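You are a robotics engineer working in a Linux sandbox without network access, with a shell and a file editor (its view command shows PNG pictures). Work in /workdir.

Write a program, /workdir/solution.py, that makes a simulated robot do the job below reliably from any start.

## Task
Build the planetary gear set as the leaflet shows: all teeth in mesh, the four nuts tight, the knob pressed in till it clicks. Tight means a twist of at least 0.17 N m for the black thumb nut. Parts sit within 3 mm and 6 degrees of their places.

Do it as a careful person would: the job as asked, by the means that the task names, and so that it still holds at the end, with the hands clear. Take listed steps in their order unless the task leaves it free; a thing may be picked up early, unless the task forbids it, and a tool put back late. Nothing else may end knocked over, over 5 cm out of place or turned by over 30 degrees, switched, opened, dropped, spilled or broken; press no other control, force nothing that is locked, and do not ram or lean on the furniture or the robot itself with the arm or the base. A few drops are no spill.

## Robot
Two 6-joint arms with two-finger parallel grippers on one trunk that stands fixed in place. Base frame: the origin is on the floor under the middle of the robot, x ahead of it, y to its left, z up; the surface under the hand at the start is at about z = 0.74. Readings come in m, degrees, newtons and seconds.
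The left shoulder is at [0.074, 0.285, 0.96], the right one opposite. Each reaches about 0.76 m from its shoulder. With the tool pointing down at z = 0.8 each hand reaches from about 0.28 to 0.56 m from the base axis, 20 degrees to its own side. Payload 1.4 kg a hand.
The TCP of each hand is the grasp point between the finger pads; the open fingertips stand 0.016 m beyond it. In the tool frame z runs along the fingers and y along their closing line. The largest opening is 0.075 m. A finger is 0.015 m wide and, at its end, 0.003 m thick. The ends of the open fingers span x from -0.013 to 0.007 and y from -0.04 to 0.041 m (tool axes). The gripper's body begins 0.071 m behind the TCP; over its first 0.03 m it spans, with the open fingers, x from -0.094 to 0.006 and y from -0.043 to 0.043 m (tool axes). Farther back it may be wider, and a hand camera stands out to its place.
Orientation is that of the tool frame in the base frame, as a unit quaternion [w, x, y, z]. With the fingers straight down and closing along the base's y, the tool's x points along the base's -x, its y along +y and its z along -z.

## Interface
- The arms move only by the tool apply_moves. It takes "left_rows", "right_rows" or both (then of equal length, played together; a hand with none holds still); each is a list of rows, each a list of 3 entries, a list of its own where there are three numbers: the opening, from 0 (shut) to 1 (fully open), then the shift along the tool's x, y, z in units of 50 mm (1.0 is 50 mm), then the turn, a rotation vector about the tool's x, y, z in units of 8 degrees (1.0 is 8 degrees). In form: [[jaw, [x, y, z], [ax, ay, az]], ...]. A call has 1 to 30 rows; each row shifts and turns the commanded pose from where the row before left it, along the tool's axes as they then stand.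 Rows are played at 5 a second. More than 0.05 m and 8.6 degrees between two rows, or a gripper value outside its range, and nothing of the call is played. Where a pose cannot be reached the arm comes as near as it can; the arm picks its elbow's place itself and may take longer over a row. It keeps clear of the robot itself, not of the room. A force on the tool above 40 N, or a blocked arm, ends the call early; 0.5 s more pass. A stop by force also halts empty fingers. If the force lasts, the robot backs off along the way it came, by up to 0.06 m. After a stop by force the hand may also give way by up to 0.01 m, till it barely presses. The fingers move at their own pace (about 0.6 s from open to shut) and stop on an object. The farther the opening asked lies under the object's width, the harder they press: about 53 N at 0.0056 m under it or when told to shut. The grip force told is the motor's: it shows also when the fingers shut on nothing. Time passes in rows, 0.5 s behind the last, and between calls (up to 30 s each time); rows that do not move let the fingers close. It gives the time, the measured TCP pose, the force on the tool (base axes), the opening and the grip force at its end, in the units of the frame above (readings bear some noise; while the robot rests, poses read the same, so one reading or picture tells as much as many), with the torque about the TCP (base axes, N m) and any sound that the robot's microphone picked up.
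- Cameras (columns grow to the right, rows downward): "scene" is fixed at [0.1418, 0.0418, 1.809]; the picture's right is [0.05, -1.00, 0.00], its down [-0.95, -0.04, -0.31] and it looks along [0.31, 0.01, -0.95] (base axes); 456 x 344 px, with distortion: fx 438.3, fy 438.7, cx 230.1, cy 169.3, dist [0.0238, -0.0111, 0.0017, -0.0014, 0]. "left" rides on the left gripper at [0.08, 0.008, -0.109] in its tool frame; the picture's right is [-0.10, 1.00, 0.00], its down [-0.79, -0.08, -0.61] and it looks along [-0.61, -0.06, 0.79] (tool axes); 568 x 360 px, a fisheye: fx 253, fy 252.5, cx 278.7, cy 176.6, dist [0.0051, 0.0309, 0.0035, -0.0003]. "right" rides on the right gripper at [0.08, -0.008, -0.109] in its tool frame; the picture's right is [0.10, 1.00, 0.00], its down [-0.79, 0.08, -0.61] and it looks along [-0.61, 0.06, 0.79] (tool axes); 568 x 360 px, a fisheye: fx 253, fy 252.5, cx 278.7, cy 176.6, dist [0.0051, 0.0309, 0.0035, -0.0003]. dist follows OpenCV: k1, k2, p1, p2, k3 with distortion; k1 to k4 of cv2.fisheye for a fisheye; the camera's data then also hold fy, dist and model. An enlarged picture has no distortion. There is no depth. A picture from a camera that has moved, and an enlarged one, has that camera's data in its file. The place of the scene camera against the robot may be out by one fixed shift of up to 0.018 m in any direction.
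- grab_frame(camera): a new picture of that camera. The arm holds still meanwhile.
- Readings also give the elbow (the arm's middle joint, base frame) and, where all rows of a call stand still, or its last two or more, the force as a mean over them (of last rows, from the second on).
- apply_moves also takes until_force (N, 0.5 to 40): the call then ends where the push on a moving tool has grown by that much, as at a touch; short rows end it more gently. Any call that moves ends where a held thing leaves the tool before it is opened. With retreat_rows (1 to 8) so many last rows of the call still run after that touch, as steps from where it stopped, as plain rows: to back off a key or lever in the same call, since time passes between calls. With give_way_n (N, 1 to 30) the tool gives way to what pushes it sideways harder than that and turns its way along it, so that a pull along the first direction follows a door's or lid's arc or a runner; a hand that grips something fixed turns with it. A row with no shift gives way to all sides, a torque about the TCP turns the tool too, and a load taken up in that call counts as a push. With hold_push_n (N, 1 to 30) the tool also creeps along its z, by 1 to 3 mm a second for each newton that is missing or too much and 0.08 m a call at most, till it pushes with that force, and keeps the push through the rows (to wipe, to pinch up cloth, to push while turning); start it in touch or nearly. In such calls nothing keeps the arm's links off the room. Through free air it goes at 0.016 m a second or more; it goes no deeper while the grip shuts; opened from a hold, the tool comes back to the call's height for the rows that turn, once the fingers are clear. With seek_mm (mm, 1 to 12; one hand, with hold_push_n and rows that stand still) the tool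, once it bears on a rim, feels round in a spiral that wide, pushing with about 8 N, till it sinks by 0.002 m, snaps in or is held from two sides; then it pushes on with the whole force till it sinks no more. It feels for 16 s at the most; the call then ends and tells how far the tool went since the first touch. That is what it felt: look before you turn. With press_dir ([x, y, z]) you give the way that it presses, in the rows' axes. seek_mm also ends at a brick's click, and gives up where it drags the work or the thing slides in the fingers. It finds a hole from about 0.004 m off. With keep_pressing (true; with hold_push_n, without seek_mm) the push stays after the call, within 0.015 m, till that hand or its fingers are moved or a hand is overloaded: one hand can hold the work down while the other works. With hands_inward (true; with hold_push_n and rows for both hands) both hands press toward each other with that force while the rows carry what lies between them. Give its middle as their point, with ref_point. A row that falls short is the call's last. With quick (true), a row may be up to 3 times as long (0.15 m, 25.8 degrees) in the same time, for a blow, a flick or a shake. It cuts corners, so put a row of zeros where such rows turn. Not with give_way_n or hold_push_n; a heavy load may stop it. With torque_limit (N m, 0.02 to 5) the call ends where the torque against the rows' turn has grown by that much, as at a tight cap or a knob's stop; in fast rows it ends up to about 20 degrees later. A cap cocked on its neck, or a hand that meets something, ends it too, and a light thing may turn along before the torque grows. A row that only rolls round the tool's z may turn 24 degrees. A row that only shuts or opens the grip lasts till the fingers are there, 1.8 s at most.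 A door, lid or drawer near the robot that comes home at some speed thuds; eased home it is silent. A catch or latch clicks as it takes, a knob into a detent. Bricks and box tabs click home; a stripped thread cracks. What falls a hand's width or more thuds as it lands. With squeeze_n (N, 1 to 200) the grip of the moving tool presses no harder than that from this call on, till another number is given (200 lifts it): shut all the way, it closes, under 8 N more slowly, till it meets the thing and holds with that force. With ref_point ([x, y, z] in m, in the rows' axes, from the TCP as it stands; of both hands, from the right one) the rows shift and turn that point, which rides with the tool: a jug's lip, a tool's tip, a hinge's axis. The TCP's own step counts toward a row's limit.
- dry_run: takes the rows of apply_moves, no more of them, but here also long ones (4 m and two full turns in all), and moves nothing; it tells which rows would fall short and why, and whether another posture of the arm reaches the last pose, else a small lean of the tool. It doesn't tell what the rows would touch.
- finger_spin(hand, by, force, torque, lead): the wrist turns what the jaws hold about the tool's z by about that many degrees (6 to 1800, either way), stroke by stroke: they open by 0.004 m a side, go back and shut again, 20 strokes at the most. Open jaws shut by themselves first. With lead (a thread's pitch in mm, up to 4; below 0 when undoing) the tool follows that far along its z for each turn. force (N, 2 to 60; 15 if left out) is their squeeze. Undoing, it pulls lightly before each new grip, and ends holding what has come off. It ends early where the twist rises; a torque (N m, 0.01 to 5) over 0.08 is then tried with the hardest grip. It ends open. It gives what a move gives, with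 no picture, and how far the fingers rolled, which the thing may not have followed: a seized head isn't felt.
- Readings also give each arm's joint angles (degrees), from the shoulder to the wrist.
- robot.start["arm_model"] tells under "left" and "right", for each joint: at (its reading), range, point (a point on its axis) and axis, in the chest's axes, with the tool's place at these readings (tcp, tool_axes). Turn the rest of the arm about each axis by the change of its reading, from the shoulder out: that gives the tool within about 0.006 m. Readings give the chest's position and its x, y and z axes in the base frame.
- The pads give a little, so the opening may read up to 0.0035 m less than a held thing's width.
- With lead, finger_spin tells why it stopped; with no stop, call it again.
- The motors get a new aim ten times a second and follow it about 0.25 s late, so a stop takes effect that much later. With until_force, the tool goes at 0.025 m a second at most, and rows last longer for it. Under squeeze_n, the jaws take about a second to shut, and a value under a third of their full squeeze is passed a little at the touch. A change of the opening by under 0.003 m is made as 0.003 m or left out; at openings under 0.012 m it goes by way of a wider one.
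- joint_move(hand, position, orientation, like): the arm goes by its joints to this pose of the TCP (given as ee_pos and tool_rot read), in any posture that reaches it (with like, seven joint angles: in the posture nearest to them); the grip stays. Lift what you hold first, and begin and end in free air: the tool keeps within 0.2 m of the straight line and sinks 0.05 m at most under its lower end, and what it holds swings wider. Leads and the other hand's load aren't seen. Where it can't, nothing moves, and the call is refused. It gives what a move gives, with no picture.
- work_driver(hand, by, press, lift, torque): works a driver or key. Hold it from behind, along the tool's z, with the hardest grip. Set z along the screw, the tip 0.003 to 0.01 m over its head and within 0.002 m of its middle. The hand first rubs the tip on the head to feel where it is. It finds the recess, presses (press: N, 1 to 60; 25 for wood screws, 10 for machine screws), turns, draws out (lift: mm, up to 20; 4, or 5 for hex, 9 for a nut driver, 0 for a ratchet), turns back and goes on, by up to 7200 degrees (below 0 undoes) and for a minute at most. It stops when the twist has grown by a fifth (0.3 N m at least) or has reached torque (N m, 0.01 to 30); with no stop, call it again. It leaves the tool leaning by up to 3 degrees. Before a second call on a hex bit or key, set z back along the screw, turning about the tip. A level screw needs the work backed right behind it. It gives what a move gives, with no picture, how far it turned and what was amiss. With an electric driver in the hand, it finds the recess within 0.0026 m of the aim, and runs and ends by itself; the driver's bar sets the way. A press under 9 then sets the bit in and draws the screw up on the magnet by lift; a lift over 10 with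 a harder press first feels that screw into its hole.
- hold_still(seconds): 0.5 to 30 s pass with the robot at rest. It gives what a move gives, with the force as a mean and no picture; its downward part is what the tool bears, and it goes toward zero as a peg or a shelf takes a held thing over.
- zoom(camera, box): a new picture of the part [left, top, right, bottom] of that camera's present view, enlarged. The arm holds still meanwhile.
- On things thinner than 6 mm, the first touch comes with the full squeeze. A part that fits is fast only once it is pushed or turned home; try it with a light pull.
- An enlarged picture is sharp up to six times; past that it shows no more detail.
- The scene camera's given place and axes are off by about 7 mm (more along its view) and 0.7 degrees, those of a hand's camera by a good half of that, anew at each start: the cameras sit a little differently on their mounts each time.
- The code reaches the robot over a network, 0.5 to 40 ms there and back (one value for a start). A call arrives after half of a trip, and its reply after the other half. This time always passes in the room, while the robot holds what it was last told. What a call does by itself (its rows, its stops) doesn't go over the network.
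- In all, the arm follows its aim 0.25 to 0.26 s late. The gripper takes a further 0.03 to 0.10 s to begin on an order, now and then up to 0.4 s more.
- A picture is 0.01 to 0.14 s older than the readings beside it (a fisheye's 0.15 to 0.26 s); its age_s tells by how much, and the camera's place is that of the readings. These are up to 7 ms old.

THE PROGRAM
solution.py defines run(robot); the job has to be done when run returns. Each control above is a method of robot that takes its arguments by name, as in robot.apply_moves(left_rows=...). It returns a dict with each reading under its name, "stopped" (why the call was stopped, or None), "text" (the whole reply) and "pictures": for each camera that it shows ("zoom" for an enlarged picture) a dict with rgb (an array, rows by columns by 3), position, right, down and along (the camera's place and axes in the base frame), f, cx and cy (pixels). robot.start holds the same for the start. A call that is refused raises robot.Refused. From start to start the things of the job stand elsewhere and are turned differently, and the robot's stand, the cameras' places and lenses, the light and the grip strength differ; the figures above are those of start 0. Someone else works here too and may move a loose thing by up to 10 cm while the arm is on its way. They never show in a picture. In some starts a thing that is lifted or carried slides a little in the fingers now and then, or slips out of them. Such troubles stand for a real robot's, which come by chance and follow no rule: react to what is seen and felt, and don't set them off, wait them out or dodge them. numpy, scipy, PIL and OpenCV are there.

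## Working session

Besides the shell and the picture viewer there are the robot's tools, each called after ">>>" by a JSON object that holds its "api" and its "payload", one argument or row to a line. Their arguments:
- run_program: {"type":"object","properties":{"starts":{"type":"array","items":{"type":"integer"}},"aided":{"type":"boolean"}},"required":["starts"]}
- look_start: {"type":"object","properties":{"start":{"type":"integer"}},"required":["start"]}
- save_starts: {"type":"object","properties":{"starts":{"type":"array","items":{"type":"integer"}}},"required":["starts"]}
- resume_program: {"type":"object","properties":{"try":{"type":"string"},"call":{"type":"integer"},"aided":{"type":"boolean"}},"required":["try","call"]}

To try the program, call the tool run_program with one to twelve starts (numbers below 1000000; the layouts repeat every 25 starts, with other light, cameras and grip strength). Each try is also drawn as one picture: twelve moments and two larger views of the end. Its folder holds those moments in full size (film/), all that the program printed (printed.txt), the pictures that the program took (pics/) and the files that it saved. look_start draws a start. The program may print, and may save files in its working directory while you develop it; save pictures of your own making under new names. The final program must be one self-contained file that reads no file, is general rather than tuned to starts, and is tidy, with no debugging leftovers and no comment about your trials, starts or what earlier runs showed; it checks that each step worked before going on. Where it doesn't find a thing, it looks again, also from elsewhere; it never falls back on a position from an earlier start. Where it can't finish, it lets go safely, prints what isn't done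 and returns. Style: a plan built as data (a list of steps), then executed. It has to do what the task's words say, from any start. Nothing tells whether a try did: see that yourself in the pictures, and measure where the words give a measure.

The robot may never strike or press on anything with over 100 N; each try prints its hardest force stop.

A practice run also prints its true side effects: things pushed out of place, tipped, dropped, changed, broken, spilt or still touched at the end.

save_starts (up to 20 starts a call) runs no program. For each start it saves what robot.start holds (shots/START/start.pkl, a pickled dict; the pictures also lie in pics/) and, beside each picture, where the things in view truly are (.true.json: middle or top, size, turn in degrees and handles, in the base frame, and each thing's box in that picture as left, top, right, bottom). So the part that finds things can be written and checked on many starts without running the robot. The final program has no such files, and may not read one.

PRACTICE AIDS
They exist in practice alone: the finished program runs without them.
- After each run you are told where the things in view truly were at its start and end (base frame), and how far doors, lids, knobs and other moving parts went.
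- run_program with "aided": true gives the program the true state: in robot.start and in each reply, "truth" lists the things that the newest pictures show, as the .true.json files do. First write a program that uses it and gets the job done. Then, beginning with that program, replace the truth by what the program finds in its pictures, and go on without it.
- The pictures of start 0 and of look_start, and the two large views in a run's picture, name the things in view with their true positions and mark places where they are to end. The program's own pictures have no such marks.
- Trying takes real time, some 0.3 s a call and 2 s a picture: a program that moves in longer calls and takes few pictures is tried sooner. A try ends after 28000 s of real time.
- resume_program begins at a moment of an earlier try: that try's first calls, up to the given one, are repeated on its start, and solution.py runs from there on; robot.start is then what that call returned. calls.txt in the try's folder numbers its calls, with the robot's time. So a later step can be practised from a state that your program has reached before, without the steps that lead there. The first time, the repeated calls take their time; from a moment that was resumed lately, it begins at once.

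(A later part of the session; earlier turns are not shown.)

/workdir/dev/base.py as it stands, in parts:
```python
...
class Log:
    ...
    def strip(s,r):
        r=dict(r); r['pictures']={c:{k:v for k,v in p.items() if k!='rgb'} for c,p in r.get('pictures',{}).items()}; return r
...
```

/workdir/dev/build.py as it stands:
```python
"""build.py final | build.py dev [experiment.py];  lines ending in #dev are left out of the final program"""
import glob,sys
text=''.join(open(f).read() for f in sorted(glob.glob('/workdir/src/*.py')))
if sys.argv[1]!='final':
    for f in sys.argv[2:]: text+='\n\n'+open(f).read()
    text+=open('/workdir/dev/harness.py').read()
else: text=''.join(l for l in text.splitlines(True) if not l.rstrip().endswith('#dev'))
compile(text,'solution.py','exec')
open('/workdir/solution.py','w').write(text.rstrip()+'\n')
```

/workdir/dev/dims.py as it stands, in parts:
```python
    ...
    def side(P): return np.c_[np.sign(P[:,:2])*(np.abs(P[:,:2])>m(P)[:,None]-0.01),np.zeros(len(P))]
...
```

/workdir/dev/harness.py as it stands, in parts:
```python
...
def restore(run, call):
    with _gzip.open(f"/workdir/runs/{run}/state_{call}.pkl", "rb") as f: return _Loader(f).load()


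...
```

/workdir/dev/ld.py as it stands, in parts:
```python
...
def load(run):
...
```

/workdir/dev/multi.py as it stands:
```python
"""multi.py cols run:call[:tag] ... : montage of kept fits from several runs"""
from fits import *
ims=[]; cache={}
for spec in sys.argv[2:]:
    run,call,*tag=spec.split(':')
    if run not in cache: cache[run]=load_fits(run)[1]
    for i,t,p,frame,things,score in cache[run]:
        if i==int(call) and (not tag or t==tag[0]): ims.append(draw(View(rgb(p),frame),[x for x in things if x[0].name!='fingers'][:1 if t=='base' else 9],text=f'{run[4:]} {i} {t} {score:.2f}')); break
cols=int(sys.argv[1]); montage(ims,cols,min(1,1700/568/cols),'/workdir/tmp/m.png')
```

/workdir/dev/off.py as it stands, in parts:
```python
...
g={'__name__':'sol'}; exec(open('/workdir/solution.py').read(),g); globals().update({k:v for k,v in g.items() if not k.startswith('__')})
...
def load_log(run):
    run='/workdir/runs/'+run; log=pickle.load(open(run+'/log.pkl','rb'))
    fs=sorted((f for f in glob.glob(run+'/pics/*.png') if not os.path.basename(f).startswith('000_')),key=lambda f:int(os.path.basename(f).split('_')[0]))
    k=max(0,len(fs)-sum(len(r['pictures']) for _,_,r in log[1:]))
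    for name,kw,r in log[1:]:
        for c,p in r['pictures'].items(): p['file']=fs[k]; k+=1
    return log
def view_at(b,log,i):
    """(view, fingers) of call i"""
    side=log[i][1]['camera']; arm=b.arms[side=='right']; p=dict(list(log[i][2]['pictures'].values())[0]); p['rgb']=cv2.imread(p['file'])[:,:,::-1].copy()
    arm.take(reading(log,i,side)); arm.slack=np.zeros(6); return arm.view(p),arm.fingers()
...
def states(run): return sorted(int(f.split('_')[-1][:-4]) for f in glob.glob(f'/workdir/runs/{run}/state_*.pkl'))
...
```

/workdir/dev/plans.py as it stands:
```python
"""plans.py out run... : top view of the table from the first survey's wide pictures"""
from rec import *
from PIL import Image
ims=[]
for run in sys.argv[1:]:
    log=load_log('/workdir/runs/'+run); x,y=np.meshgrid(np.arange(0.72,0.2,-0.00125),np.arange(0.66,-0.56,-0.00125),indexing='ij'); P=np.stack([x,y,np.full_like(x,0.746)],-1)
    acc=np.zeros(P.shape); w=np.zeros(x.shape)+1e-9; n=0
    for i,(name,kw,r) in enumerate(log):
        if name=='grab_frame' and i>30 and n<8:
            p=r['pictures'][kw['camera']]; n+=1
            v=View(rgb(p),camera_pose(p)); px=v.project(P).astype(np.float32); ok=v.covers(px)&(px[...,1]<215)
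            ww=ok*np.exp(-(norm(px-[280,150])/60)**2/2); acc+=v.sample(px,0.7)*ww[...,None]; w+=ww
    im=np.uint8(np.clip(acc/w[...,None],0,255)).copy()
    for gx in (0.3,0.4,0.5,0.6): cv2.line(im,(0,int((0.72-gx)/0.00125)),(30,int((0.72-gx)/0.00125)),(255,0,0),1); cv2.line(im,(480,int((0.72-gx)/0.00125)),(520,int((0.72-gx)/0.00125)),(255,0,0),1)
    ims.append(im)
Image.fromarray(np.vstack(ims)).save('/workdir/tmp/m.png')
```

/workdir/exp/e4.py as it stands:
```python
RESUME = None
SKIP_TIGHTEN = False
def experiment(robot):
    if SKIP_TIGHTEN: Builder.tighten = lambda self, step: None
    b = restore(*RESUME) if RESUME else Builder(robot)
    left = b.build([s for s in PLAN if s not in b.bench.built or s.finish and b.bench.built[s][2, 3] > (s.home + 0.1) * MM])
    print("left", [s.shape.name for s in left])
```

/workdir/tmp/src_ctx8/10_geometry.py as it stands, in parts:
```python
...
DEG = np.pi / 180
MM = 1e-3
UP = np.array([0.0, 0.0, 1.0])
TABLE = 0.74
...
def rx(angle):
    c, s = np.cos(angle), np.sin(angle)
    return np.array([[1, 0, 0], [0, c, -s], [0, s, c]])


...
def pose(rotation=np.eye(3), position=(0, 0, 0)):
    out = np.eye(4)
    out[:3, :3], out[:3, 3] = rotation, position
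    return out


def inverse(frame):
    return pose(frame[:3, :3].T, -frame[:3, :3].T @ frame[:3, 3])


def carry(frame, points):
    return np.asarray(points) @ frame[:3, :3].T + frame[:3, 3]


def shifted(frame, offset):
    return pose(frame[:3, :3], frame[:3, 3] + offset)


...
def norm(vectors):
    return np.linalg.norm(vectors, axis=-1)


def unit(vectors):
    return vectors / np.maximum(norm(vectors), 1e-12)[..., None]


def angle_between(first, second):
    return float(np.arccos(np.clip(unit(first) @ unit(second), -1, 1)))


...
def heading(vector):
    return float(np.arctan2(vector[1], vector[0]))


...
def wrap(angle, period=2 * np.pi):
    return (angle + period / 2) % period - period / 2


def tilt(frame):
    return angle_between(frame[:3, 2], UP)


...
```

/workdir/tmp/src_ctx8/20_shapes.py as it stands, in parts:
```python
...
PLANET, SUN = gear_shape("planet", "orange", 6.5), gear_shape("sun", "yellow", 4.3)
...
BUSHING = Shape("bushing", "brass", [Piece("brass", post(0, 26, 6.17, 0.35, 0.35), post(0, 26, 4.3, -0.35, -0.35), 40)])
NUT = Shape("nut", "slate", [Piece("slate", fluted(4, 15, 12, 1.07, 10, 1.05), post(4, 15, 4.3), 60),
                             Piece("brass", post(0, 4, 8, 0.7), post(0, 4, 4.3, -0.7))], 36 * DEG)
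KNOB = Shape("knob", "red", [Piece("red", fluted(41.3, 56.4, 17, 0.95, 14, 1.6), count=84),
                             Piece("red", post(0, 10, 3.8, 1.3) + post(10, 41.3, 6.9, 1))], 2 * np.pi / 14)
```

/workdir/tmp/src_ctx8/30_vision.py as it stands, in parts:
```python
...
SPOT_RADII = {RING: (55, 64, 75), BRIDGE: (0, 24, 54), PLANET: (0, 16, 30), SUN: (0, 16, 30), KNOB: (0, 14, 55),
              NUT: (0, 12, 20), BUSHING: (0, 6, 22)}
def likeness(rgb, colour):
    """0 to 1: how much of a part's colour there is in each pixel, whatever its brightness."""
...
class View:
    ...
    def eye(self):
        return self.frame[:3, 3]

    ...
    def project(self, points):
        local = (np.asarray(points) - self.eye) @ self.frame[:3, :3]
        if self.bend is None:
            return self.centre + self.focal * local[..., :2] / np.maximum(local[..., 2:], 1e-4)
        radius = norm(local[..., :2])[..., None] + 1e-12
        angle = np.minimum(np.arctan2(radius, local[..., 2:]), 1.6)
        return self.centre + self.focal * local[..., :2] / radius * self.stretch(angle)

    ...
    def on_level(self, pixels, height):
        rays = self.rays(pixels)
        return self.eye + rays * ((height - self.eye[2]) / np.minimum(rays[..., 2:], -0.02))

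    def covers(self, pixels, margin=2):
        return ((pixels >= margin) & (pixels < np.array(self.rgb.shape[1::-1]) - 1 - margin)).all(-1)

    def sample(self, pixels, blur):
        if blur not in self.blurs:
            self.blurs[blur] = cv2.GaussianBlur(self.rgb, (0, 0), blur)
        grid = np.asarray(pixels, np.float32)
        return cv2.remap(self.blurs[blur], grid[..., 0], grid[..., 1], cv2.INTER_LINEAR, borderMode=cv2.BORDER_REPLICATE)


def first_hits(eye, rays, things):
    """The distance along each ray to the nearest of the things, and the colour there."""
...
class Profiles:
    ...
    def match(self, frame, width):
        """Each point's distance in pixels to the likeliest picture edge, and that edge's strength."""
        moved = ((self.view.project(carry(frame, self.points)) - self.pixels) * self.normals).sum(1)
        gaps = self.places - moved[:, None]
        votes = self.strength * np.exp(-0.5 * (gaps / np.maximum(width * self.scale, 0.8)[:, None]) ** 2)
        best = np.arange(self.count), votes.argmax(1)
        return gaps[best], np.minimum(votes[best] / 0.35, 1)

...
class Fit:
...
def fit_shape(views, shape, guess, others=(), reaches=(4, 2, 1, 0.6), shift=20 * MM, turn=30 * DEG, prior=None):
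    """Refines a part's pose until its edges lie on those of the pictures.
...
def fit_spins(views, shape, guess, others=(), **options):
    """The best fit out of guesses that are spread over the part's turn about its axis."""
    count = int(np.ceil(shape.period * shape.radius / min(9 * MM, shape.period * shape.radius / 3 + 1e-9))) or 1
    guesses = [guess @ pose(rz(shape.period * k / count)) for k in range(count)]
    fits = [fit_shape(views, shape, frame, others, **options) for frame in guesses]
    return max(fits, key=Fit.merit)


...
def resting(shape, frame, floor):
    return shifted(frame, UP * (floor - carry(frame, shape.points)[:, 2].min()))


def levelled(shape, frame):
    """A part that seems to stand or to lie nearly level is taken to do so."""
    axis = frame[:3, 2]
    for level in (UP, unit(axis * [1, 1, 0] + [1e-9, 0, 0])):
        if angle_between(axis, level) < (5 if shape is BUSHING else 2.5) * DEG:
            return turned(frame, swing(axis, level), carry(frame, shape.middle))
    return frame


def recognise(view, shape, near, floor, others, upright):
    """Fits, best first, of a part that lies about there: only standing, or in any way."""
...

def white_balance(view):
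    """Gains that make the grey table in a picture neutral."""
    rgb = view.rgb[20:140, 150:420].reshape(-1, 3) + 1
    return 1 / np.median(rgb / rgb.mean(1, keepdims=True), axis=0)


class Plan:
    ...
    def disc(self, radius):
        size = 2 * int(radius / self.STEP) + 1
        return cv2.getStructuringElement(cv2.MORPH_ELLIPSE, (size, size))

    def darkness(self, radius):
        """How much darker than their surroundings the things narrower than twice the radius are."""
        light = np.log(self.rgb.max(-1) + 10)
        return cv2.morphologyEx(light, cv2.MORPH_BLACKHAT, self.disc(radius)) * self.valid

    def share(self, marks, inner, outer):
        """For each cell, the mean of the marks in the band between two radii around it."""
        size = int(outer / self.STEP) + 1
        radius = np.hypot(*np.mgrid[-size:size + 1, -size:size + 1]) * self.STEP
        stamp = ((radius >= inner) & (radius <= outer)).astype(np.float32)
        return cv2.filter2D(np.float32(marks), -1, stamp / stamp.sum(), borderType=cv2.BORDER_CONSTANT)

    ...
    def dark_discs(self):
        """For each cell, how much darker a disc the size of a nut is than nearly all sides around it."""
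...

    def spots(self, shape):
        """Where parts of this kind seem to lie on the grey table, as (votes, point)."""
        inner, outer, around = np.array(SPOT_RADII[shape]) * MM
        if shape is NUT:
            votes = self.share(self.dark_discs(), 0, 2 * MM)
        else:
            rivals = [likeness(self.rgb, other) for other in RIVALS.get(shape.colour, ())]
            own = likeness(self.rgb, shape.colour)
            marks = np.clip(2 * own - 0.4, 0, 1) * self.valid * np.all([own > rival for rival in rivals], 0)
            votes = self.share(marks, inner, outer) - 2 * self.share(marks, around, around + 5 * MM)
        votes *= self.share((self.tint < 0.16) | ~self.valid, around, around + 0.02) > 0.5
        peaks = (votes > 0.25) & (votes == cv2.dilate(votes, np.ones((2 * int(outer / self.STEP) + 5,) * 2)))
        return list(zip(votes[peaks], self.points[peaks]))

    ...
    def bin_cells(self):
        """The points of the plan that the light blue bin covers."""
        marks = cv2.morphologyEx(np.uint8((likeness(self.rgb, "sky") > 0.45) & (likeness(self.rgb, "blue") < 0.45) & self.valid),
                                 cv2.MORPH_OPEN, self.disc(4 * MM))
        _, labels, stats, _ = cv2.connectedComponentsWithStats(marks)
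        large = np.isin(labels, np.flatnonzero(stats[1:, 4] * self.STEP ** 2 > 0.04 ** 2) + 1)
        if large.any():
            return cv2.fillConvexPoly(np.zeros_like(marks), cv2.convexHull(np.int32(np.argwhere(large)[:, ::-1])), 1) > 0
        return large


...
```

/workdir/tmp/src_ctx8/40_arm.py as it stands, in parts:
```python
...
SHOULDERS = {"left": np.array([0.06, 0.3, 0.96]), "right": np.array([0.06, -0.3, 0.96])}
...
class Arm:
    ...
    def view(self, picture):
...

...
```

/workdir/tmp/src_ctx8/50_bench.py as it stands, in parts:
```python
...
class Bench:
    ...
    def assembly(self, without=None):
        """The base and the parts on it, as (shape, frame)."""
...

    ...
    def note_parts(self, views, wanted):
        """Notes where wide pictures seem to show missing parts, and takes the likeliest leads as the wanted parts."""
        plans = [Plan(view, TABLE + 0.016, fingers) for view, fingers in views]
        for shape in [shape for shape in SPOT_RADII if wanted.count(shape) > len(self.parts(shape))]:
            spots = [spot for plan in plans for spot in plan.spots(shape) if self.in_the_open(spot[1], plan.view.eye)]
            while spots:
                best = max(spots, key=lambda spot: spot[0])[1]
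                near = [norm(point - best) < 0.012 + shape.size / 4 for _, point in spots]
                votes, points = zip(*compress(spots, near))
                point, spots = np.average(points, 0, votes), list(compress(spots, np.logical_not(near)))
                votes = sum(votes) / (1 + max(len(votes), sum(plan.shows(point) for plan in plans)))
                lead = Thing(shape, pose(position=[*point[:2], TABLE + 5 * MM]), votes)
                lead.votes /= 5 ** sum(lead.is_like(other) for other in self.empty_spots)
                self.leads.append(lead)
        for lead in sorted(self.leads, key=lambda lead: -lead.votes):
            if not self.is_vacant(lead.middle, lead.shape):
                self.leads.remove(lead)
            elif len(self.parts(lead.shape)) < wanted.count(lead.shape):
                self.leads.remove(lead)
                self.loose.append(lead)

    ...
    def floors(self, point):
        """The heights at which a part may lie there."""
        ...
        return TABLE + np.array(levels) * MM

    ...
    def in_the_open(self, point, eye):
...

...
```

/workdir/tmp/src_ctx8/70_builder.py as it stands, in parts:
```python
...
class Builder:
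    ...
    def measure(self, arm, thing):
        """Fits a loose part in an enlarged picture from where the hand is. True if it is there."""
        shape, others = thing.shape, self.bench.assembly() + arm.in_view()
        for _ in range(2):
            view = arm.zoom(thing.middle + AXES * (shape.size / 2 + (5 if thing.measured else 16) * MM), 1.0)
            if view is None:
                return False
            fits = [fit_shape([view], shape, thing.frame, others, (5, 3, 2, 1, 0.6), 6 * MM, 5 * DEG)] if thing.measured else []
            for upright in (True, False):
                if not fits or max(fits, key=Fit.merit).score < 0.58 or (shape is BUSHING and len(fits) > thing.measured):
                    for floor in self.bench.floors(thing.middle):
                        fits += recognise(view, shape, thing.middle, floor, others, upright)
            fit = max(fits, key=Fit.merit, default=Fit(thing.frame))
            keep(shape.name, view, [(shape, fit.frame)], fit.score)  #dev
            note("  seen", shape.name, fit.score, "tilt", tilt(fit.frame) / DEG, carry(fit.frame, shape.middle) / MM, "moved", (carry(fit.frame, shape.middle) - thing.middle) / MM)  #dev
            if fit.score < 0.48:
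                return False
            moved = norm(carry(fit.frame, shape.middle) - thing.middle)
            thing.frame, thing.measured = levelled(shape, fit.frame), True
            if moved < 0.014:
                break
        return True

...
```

View /workdir/tmp/m.png

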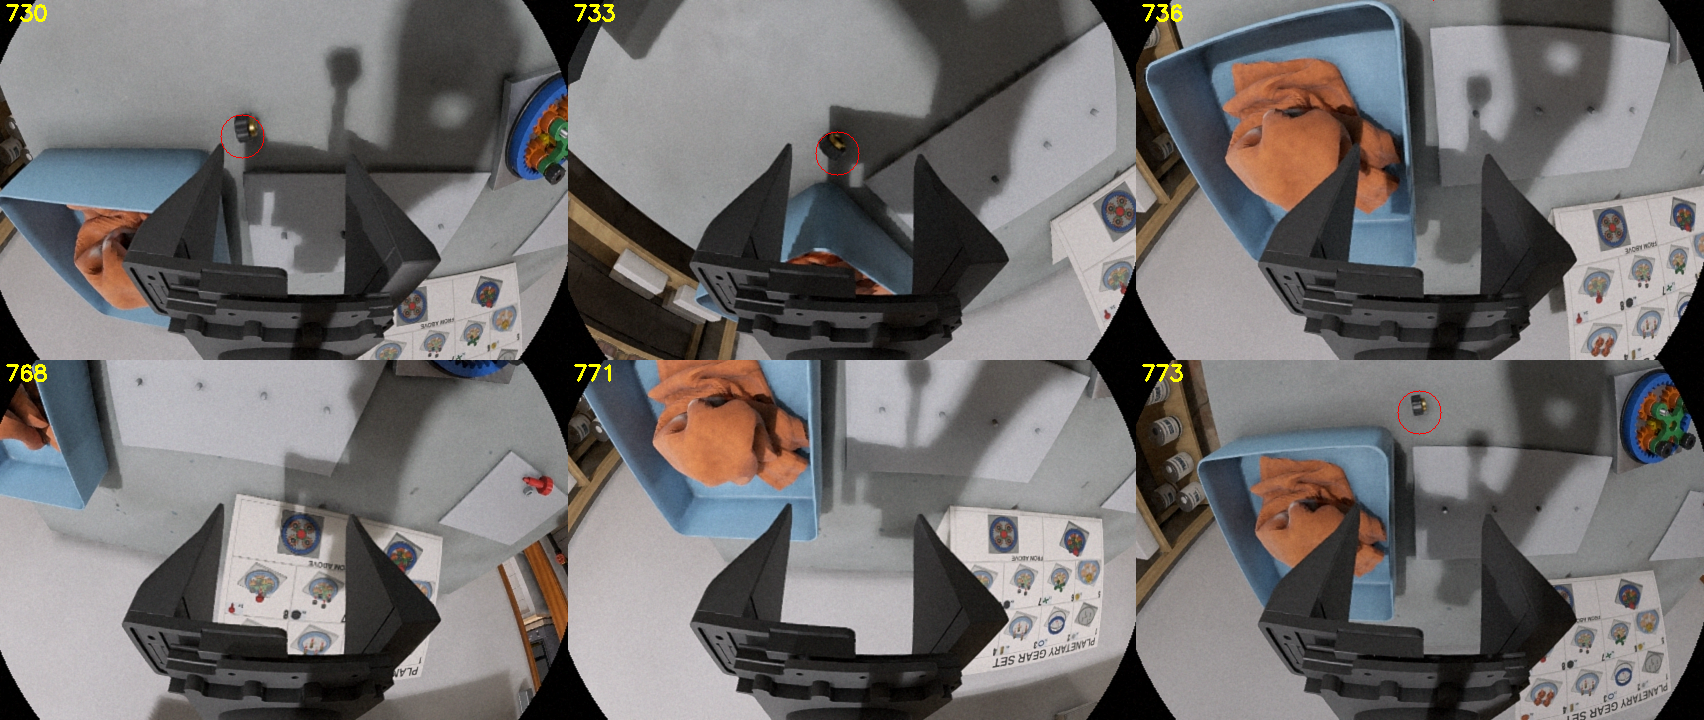

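```bash
cd /workdir; python - <<'E'
import sys; sys.path.insert(0,'dev')
from off import *
np.set_printoptions(suppress=True,linewidth=200,precision=0)
for run in sorted(glob.glob('/workdir/runs/03[23]*')):
    run=os.path.basename(run); F=[f for f in pickle.load(open(f'/workdir/runs/{run}/fits.pkl','rb')) if f[1]=='knob' and f[5]>0.5]
    if not F: print(run,'-'); continue
    fr=F[0][4][0][1]; m=carry(fr,KNOB.middle); rad=heading(m-SHOULDERS['left'])
    print(run,'layout',int(run[9:])%25,m*1000,'tilt %.0f'%(tilt(fr)/DEG),'head way rel. radial %.0f'%(wrap(heading(fr[:3,2])-rad,2*np.pi)/DEG),'reach %.3f'%norm((m-SHOULDERS['left'])[:2]), [l.split('grasp')[1].strip() for l in open(f'/workdir/runs/{run}/notes.txt') if 'grasp knob' in l][:1])
E
python dev/plans.py 033_start42 >/dev/null 2>&1; python dev/multi.py 3 033_start42:$(grep "seen knob" runs/033_start42/notes.txt | tail -1 | cut -d' ' -f1); cp tmp/m.png tmp/m1.png; python - <<'E'
import sys; sys.path.insert(0,'/workdir/dev')
from off import *
log=load_log('033_start42')
idx=[i for i in range(len(log)) if log[i][0]=='grab_frame' and log[i][1]['camera']=='left' and i>60][-3:-1]
ims=[cv2.imread(list(log[i][2]['pictures'].values())[0]['file']) for i in idx]
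a=cv2.imread('/workdir/tmp/m1.png'); a=cv2.resize(a[:,:a.shape[0]],(360,360))
cv2.imwrite('/workdir/tmp/m.png',np.hstack(ims+[a]))
E
```

```text
032_start1 layout 1 [331. 389. 751.] tilt 73 head way rel. radial 84 reach 0.285 []
032_start10 layout 10 [424. 349. 751.] tilt 72 head way rel. radial -171 reach 0.367 []
032_start16 layout 16 [394. 604. 754.] tilt 72 head way rel. radial 6 reach 0.451 []
032_start19 layout 19 [420. 269. 774.] tilt 1 head way rel. radial -28 reach 0.362 []
032_start3 layout 3 [609. 163. 751.] tilt 75 head way rel. radial -111 reach 0.566 ['knob left fit lean 52.14 in part 22.50 open 49.50']
032_start5 layout 5 [444. 255. 775.] tilt 1 head way rel. radial -28 reach 0.386 []
033_start26 layout 1 [333. 388. 751.] tilt 73 head way rel. radial 84 reach 0.287 ['knob left fit lean 43.54 in part 30.00 roll 0.00 open 49.50']
033_start30 layout 5 [444. 255. 775.] tilt 1 head way rel. radial -30 reach 0.387 ['knob left fit lean 0.00 in part 0.00 roll 0.00 open 49.50']
033_start31 layout 6 [440. 292. 755.] tilt 73 head way rel. radial 39 reach 0.380 ['knob left fit lean 13.01 in part 60.00 roll 0.00 open 49.50']
033_start33 layout 8 [580. 402. 754.] tilt 64 head way rel. radial 99 reach 0.530 ['knob left fit lean 56.10 in part 7.50 roll 0.00 open 49.50']
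033_start34 layout 9 [375. 364. 752.] tilt 82 head way rel. radial -128 reach 0.322 ['knob left fit lean 52.23 in part 30.00 roll 0.00 open 49.50']
033_start35 layout 10 [424. 349. 751.] tilt 72 head way rel. radial -171 reach 0.367 ['knob left fit lean 34.87 in part 37.50 roll 0.00 open 49.50']
033_start37 layout 12 [436. 322. 757.] tilt 74 head way rel. radial 88 reach 0.377 ['knob left fit lean 43.68 in part 30.00 roll 0.00 open 49.50']
033_start41 layout 16 [396. 603. 753.] tilt 72 head way rel. radial 7 reach 0.453 ['knob left lay lean 4.19 in part 75.00 roll 0.00 open 49.50']
033_start42 layout 17 [622. 307. 751.] tilt 73 head way rel. radial -19 reach 0.562 []
033_start44 layout 19 [421. 270. 774.] tilt 1 head way rel. radial -28 reach 0.362 ['knob left fit lean 0.00 in part 0.00 roll 0.00 open 49.50']
033_start45 layout 20 [413. 325. 756.] tilt 73 head way rel. radial 109 reach 0.354 []
033_start46 -
```

View /workdir/tmp/m.png

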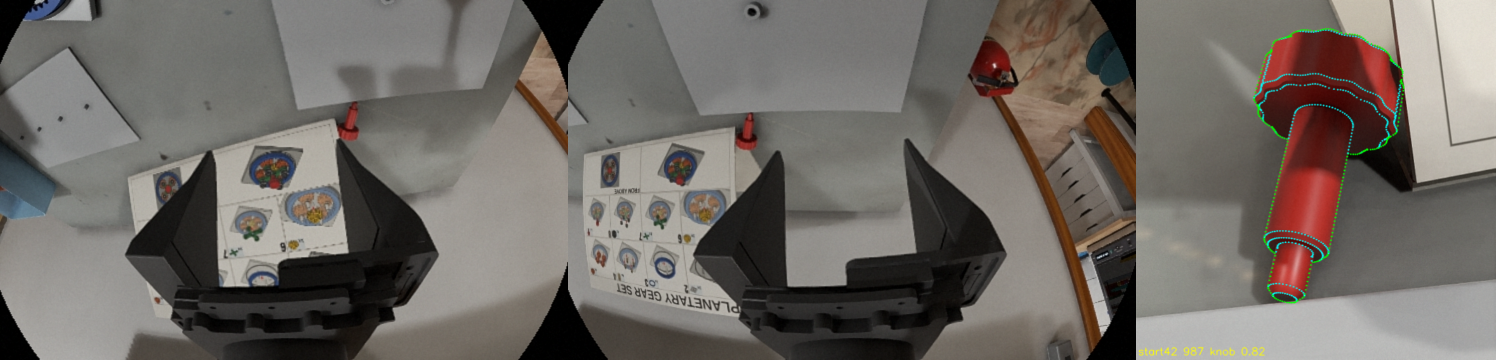

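```bash
cd /workdir; python - <<'E'
import re
def sub(path, old, new, count=1):
    s=open(path).read(); assert s.count(old)>=1,(path,old[:60]); open(path,'w').write(s.replace(old,new,count))
V,B,G,N='src/30_vision.py','src/70_builder.py','src/65_grasps.py','src/50_bench.py'
sub(V,'''def levelled(shape, frame):
    """A part that seems to stand or to lie nearly level is taken to do so."""
    axis = frame[:3, 2]
    for level in (UP, unit(axis * [1, 1, 0] + [1e-9, 0, 0])):
        if angle_between(axis, level) < (5 if shape is BUSHING else 2.5) * DEG:''','''def levelled(shape, frame, within=2.5 * DEG):
    """A part that seems to stand or to lie nearly level is taken to do so."""
    axis = frame[:3, 2]
    for level in (UP, -UP, unit(axis * [1, 1, 0] + [1e-9, 0, 0])):
        if angle_between(axis, level) < within * (2 if shape is BUSHING else 1):''')
sub(V,'''def white_balance(view):''','''def overturned(shape, frame):
    """A part the other way up, with its widest piece where it was."""
    waist = shape.points[norm(shape.points[:, :2]) > 0.9 * shape.radius, 2]
    return frame @ pose(rx(np.pi), UP * (waist.min() + waist.max()))


def reconsider(view, shape, frame, others):
    """Fits of a part on the same line of sight: level on the table or on a mat, and either way up."""
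    fits, ways = [], [frame, overturned(shape, frame)] if shape in (NUT, PLANET, SUN) else [frame]
    for way, floor in product(ways, (TABLE, TABLE + MAT)):
        way = levelled(shape, way, 8 * DEG)
        middle, height = carry(way, shape.middle), carry(resting(shape, way, floor), shape.middle)[2]
        start = shifted(way, view.on_level(view.project(middle), height) - middle)
        fit = fit_spins([view], shape, start, others, reaches=(2, 1.2), shift=np.array([3, 3, 1]) * MM, turn=np.array([1, 1, 12]) * DEG)
        fits.append(fit_shape([view], shape, fit.frame, others, (1, 0.6), 3 * MM, 4 * DEG))
    return fits


def exposed(view, shape, fits, others):
    """The best of some fits, where those that are mostly hidden, or inside other things, count for less."""
    def weighed(fit):
        sight = carry(fit.frame, shape.points) - view.eye
        free = first_hits(view.eye, unit(sight), others)[0] > norm(sight) + 1 * MM
        return replace(fit, score=fit.score * min(np.mean(free & view.covers(view.project(view.eye + sight))) / 0.65, 1))
    return max(map(weighed, fits), key=Fit.merit, default=Fit(np.eye(4)))


def locate(view, shape, frame, is_known, floors, others):
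    """The best fit of a loose part: close to a known frame, else standing about there, else lying in any way."""
    fits = [fit_shape([view], shape, frame, others, (5, 3, 2, 1, 0.6), np.array([6, 6, 4]) * MM, 3 * DEG)] if is_known else []
    for upright in (True, False):
        if exposed(view, shape, fits, others).score < 0.6 or (shape is BUSHING and len(fits) > is_known):
            fits += [fit for floor in floors for fit in recognise(view, shape, carry(frame, shape.middle), floor, others, upright)]
    best = exposed(view, shape, fits, others)
    if len(fits) > is_known and best.score > 0.35 and shape.size < 0.06:
        fits += reconsider(view, shape, best.frame, others)
    return exposed(view, shape, fits, others)


def is_bin(rgb):
    return (likeness(rgb, "sky") > 0.45) & (likeness(rgb, "blue") < 0.45)


def white_balance(view):''')
sub(V,'''np.uint8((likeness(self.rgb, "sky") > 0.45) & (likeness(self.rgb, "blue") < 0.45) & self.valid),
                                 cv2.MORPH_OPEN, self.disc(4 * MM))''','''np.uint8(is_bin(self.rgb) & self.valid), cv2.MORPH_OPEN, self.disc(4 * MM))''')
sub(V,'''    def spots(self, shape):
        """Where parts of this kind seem to lie on the grey table, as (votes, point)."""
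        inner, outer, around = np.array(SPOT_RADII[shape]) * MM
        if shape is NUT:
            votes = self.share(self.dark_discs(), 0, 2 * MM)
''','''    def bosses(self):
        """For each cell, how much it looks like a dark nut that shows its brass side."""
        brass = self.share((likeness(self.rgb, "brass") > 0.4) & self.valid, 0, 11 * MM)
        dark = self.share((self.darkness(16 * MM) > 0.35) & (self.tint < 0.2), 0, 12 * MM)
        return np.clip(brass / 0.07, 0, 1) * np.clip(dark / 0.55, 0, 1) * np.clip(1 - self.share(self.tint > 0.2, 16 * MM, 24 * MM) / 0.15, 0, 1)

    def spots(self, shape, brass_means_nut):
        """Where parts of this kind seem to lie on the grey table, as (votes, point)."""
        inner, outer, around = np.array(SPOT_RADII[shape]) * MM
        if shape is NUT:
            votes = self.share(np.maximum(self.dark_discs(), self.bosses() if brass_means_nut else 0), 0, 2 * MM)
''')
sub(N,'''            spots = [spot for plan in plans for spot in plan.spots(shape) if self.in_the_open(spot[1], plan.view.eye)]''',
'''            spots = [spot for plan in plans for spot in plan.spots(shape, len(self.built) > 4) if self.in_the_open(spot[1], plan.view.eye)]''')
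sub(B,'''            fits = [fit_shape([view], shape, thing.frame, others, (5, 3, 2, 1, 0.6), 6 * MM, 5 * DEG)] if thing.measured else []
            for upright in (True, False):
                if not fits or max(fits, key=Fit.merit).score < 0.58 or (shape is BUSHING and len(fits) > thing.measured):
                    for floor in self.bench.floors(thing.middle):
                        fits += recognise(view, shape, thing.middle, floor, others, upright)
            fit = max(fits, key=Fit.merit, default=Fit(thing.frame))
''','''            fit = locate(view, shape, thing.frame, thing.measured, self.bench.floors(thing.middle), others)
''')
E
grep -n "^TABLE\|^MM\|^PLATE" src/*.py; sed -n 1,25p src/10_geometry.py
```

```text
src/10_geometry.py:19:MM = 1e-3
src/10_geometry.py:21:TABLE = 0.74
src/20_shapes.py:222:PLATE, STUD_TOP = 14, 59
"""Builds the planetary gear set of the leaflet with two soft arms and their hand cameras.

Every part is found by its colour, measured by fitting a solid model to enlarged
pictures, carried to the base, lined up there by sight and seated by touch.
"""
from contextlib import suppress
from copy import copy
from dataclasses import dataclass, field, replace
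from functools import cached_property, lru_cache
from itertools import combinations, compress, product

import cv2
import numpy as np
from scipy.ndimage import maximum_filter1d
from scipy.optimize import least_squares
from scipy.spatial.transform import Rotation

DEG = np.pi / 180
MM = 1e-3
UP = np.array([0.0, 0.0, 1.0])
TABLE = 0.74


# ---------------------------------------------------------------- geometry
```

```bash
cd /workdir; sed -i 's/^TABLE = 0.74$/TABLE, MAT = 0.74, 6 * MM/' src/10_geometry.py; cat > dev/reloc.py <<'E'
"""reloc.py run:call ... | reloc.py random N [tag] : locate() again on kept pictures"""
import sys,re,random; sys.path.insert(0,'/workdir/dev')
from off import *
np.set_printoptions(suppress=True,linewidth=200,precision=1)
cases=[]
if sys.argv[1]=='random':
    for run in sorted(glob.glob('/workdir/runs/03[3-9]*')):
        for l in open(run+'/notes.txt'):
            m=re.match(r'(\d+)\s+seen (\w+) ([\d.]+)',l)
            if m and float(m[3])>0.55 and m[2] in sys.argv[3].split(','): cases.append((os.path.basename(run),int(m[1])))
    random.seed(1); cases=sorted(random.sample(cases,int(sys.argv[2])))
else: cases=[(a.split(':')[0],int(a.split(':')[1])) for a in sys.argv[1:]]
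cur=None
for run,c in cases:
    if run!=cur: log=load_log(run); F=pickle.load(open(f'/workdir/runs/{run}/fits.pkl','rb')); notes=open(f'/workdir/runs/{run}/notes.txt').read(); cur=run
    b=restore(run,max([s for s in states(run) if s<=c] or states(run)[:1]))
    i,tag,number,frame,things,score=[f for f in F if f[0]==c and f[1] not in('base','held','placed')][0]
    shape=g[tag.upper()]; v,f=view_at(b,log,number); v.frame=frame; f=(f[0],frame@inverse(b.arms[log[number][1]['camera']=='right'].mount))
    old=things[0][1]; m=re.search(rf'^{c}\s+seen .*moved \[(.*)\]',notes,re.M)
    prior=shifted(old,-np.array(m[1].split(),float)*MM) if m else old
    t=time.time(); fit=locate(v,shape,prior,not m,b.bench.floors(carry(prior,shape.middle)),b.bench.assembly()+[f])
    mid=carry(fit.frame,shape.middle); tr=[np.array(x['centre']) for x in log[number][2].get('truth') or [] if 'centre' in x]
    tr=min(tr,key=lambda p:norm(p-mid)) if tr else mid*0
    print(run[9:],c,tag,'old %.2f t%.0f'%(score,tilt(old)/DEG),(carry(old,shape.middle)-tr)/MM,'new %.2f t%.0f'%(fit.score,tilt(fit.frame)/DEG),(mid-tr)/MM,'%.1fs'%(time.time()-t))
E
export OMP_NUM_THREADS=1; R=033_start; python dev/reloc.py ${R}41:822 ${R}41:823 ${R}41:931 ${R}41:825 ${R}46:632 ${R}46:640 ${R}46:634 ${R}46:642 ${R}46:760 ${R}46:1008 ${R}46:1248 ${R}46:1266 ${R}45:870 ${R}45:899 ${R}45:688 ${R}45:705 ${R}45:745 ${R}31:328 ${R}31:405 ${R}31:150 ${R}33:385 ${R}33:396 ${R}34:385 ${R}34:431 ${R}34:156 > tmp/a.txt & sleep 5; python dev/reloc.py random 30 nut,planet,sun,bushing > tmp/b.txt; wait; cat tmp/a.txt; echo; cat tmp/b.txt
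```

```text
41 822 nut old 0.79 t1 [ 5.6 10.4 -4.5] new 0.87 t179 [ 5.8 10.5 -0.7] 2.0s
41 823 nut old 0.80 t1 [ 5.7 10.4 -4.6] new 0.87 t179 [ 5.8 10.5 -0.8] 1.0s
41 931 nut old 0.82 t1 [ 330.1 -231.9  742.3] new 0.92 t179 [ 330.3 -231.8  746. ] 1.0s
41 825 nut old 0.83 t1 [ 5.7 10.9 -4.1] new 0.83 t1 [ 5.7 10.9 -4.1] 0.2s
46 632 nut old 0.69 t4 [  5.4 -13.4   5.4] new 0.80 t0 [ 11.3 -11.7  -0. ] 1.0s
46 640 nut old 0.69 t3 [  5.1 -13.4   6.5] new 0.79 t0 [ 11.4 -11.7   0.5] 1.6s
46 634 nut old 0.19 t4 [  5.4 -13.2   4.8] new 0.88 t1 [ 12.1 -11.4   0.4] 2.1s
46 642 nut old 0.18 t3 [  4.3 -16.1   6.5] new 0.85 t0 [ 12.1 -10.8   1. ] 1.5s
46 760 nut old 0.50 t137 [-40.4 121.1 -23.2] new 0.50 t137 [-40.5 120.8 -23.4] 7.3s
46 1008 nut old 0.50 t40 [ -20.2 -180.     4. ] new 0.50 t40 [ -19.9 -179.8    4.2] 7.3s
46 1248 nut old 0.71 t82 [ 31.6  24.7 -11.2] new 0.47 t81 [ 8.5 53.8 -4.5] 36.6s
46 1266 nut old 0.78 t92 [ 32.9  23.7 -15. ] new 0.32 t83 [16.5 55.7 14. ] 29.4s
45 870 nut old 0.76 t99 [  1.4 -31.2 -42.1] new 0.39 t74 [ 15.3 -56.7  -6.2] 34.1s
45 899 nut old 0.94 t100 [  0.6 -30.5 -49.9] new 0.29 t84 [-11.4 -58.3   4.9] 33.4s
45 688 nut old 0.49 t58 [-6.7 -0.6  2.4] new 0.50 t58 [-6.6 -0.6  2. ] 6.3s
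45 705 nut old 0.39 t57 [-7.5 -0.1  5. ] new 0.40 t57 [-7.5 -0.2  5.3] 7.4s
45 745 nut old 0.44 t36 [86.9 -6.5 -7.1] new 0.48 t36 [88.9 -8.6 -8.7] 6.4s
31 328 planet old 0.08 t0 [ -5.5 -17.4  -0.3] new 0.66 t0 [  3.1 -17.5  -0.9] 2.4s
31 405 planet old 0.06 t0 [ -4.7 -17.6   0.2] new 0.68 t0 [  4.1 -16.6  -0.9] 2.0s
31 150 ring old 0.02 t0 [-25.8  11.1  -0.2] new 0.20 t4 [  6.4 -11.5  -5.8] 3.3s
33 385 planet old 0.11 t17 [-17.2  10.9   0.9] new 0.90 t18 [-4.7  1.6  7. ] 2.0s
33 396 planet old 0.13 t18 [-19.1  13.1   2.5] new 0.91 t18 [-5.2  1.4  6.6] 8.0s
34 385 planet old 0.07 t0 [-18.5  -9.1  -2.5] new 0.72 t1 [-12.6  -3.9   0.3] 1.6s
34 431 planet old 0.21 t1 [-16.4  -6.2  -0.7] new 0.82 t1 [-13.5  -5.8  -0.7] 0.2s
34 156 bushing old 0.02 t0 [-33.6  -7.    0.7] new 0.09 t57 [-35.8  14.5   2. ] 1.3s

26 155 bushing old 0.74 t1 [-0.4 -0.6 -0.5] new 0.75 t1 [-0.1 -0.4 -1.3] 1.9s
26 354 planet old 0.91 t14 [-0.  -1.5 -1. ] new 0.91 t14 [-0.  -1.5 -1. ] 1.9s
26 774 nut old 0.90 t43 [-2.8 -1.7 -1.9] new 0.89 t43 [-2.8 -1.7 -1.9] 7.4s
30 264 bushing old 0.79 t0 [9.2 1.9 0. ] new 0.79 t0 [9.2 1.9 0. ] 1.5s
30 448 sun old 0.77 t1 [6.6 6.3 0.2] new 0.77 t1 [6.6 6.3 0.2] 2.5s
30 682 nut old 0.84 t90 [ 9.2  1.  -0.1] new 0.84 t90 [ 9.2  1.  -0. ] 8.2s
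33 230 bushing old 0.82 t1 [-15.3   4.   -0.3] new 0.82 t1 [-15.    4.2  -1.1] 1.3s
33 730 nut old 0.88 t1 [-12.8   4.8   0.7] new 0.89 t0 [-12.7   4.8   0.6] 1.2s
34 188 bushing old 0.80 t1 [18.7 -7.5  4.5] new 0.80 t1 [18.7 -7.5  4.5] 2.7s
35 399 planet old 0.91 t13 [-1.  -1.2 -1.5] new 0.90 t13 [-1.  -1.2 -1.5] 2.5s
35 447 sun old 0.77 t1 [-4.9  2.  -0.2] new 0.77 t1 [-4.9  2.  -0.2] 1.2s
37 225 bushing old 0.83 t1 [ -3.7 -14.5  -1. ] new 0.83 t0 [ -3.6 -14.4  -1.1] 1.3s
37 380 planet old 0.90 t13 [ -4.1 -15.6  -0.7] new 0.90 t13 [ -4.1 -15.6  -0.7] 2.5s
37 400 planet old 0.75 t1 [-0.7 -6.1 -0. ] new 0.75 t1 [-0.7 -6.1 -0. ] 1.7s
37 732 nut old 0.90 t41 [-13.5 -16.8  -0.4] new 0.90 t41 [-13.6 -16.8  -0.3] 7.2s
41 211 bushing old 0.85 t1 [ 5.1 13.6 -1.8] new 0.85 t1 [ 4.9 13.5 -1.4] 1.4s
41 238 bushing old 0.63 t102 [11.9 16.7 -2.7] new 0.70 t92 [ 9.6 16.7 -2.3] 1.6s
41 1375 nut old 0.82 t1 [ 7.3  5.4 -4.5] new 0.92 t179 [ 7.5  5.5 -0.8] 1.0s
42 292 planet old 0.75 t1 [ -3.3 -11.3  -1. ] new 0.75 t1 [ -3.3 -11.3  -1. ] 1.4s
44 136 bushing old 0.86 t0 [-1.3  0.8  0.4] new 0.87 t0 [-1.1  0.9 -0. ] 1.6s
44 433 planet old 0.80 t1 [ 1.1 -0.8 -1.2] new 0.80 t1 [ 1.  -0.8 -1.2] 1.9s
44 737 nut old 0.89 t1 [2.8 1.8 0.2] new 0.89 t1 [2.8 1.8 0.2] 1.5s
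45 408 sun old 0.76 t13 [-12.8   6.    0.1] new 0.76 t13 [-12.7   6.    0.1] 1.2s
45 465 nut old 0.93 t0 [-8.4  5.   0.8] new 0.93 t0 [-8.5  5.   0.9] 0.9s
45 541 nut old 0.91 t1 [-8.   3.8  0.8] new 0.91 t1 [-8.   3.8  0.8] 1.4s
45 870 nut old 0.76 t99 [  1.4 -31.2 -42.1] new 0.39 t74 [ 15.3 -56.7  -6.2] 35.3s
45 883 nut old 0.73 t98 [  1.6 -29.8 -16.4] new 0.29 t93 [  0.5 -30.2  13.2] 33.2s
46 214 bushing old 0.77 t0 [14.8 -9.   0.7] new 0.77 t0 [14.8 -9.   0.7] 1.7s
46 290 planet old 0.89 t13 [ 14.2 -11.2  -0.3] new 0.89 t13 [ 14.2 -11.2  -0.3] 1.7s
46 1255 nut old 0.70 t92 [ 30.7  25.4 -13.8] new 0.32 t86 [20.7 49.8 -0.1] 30.6s
```

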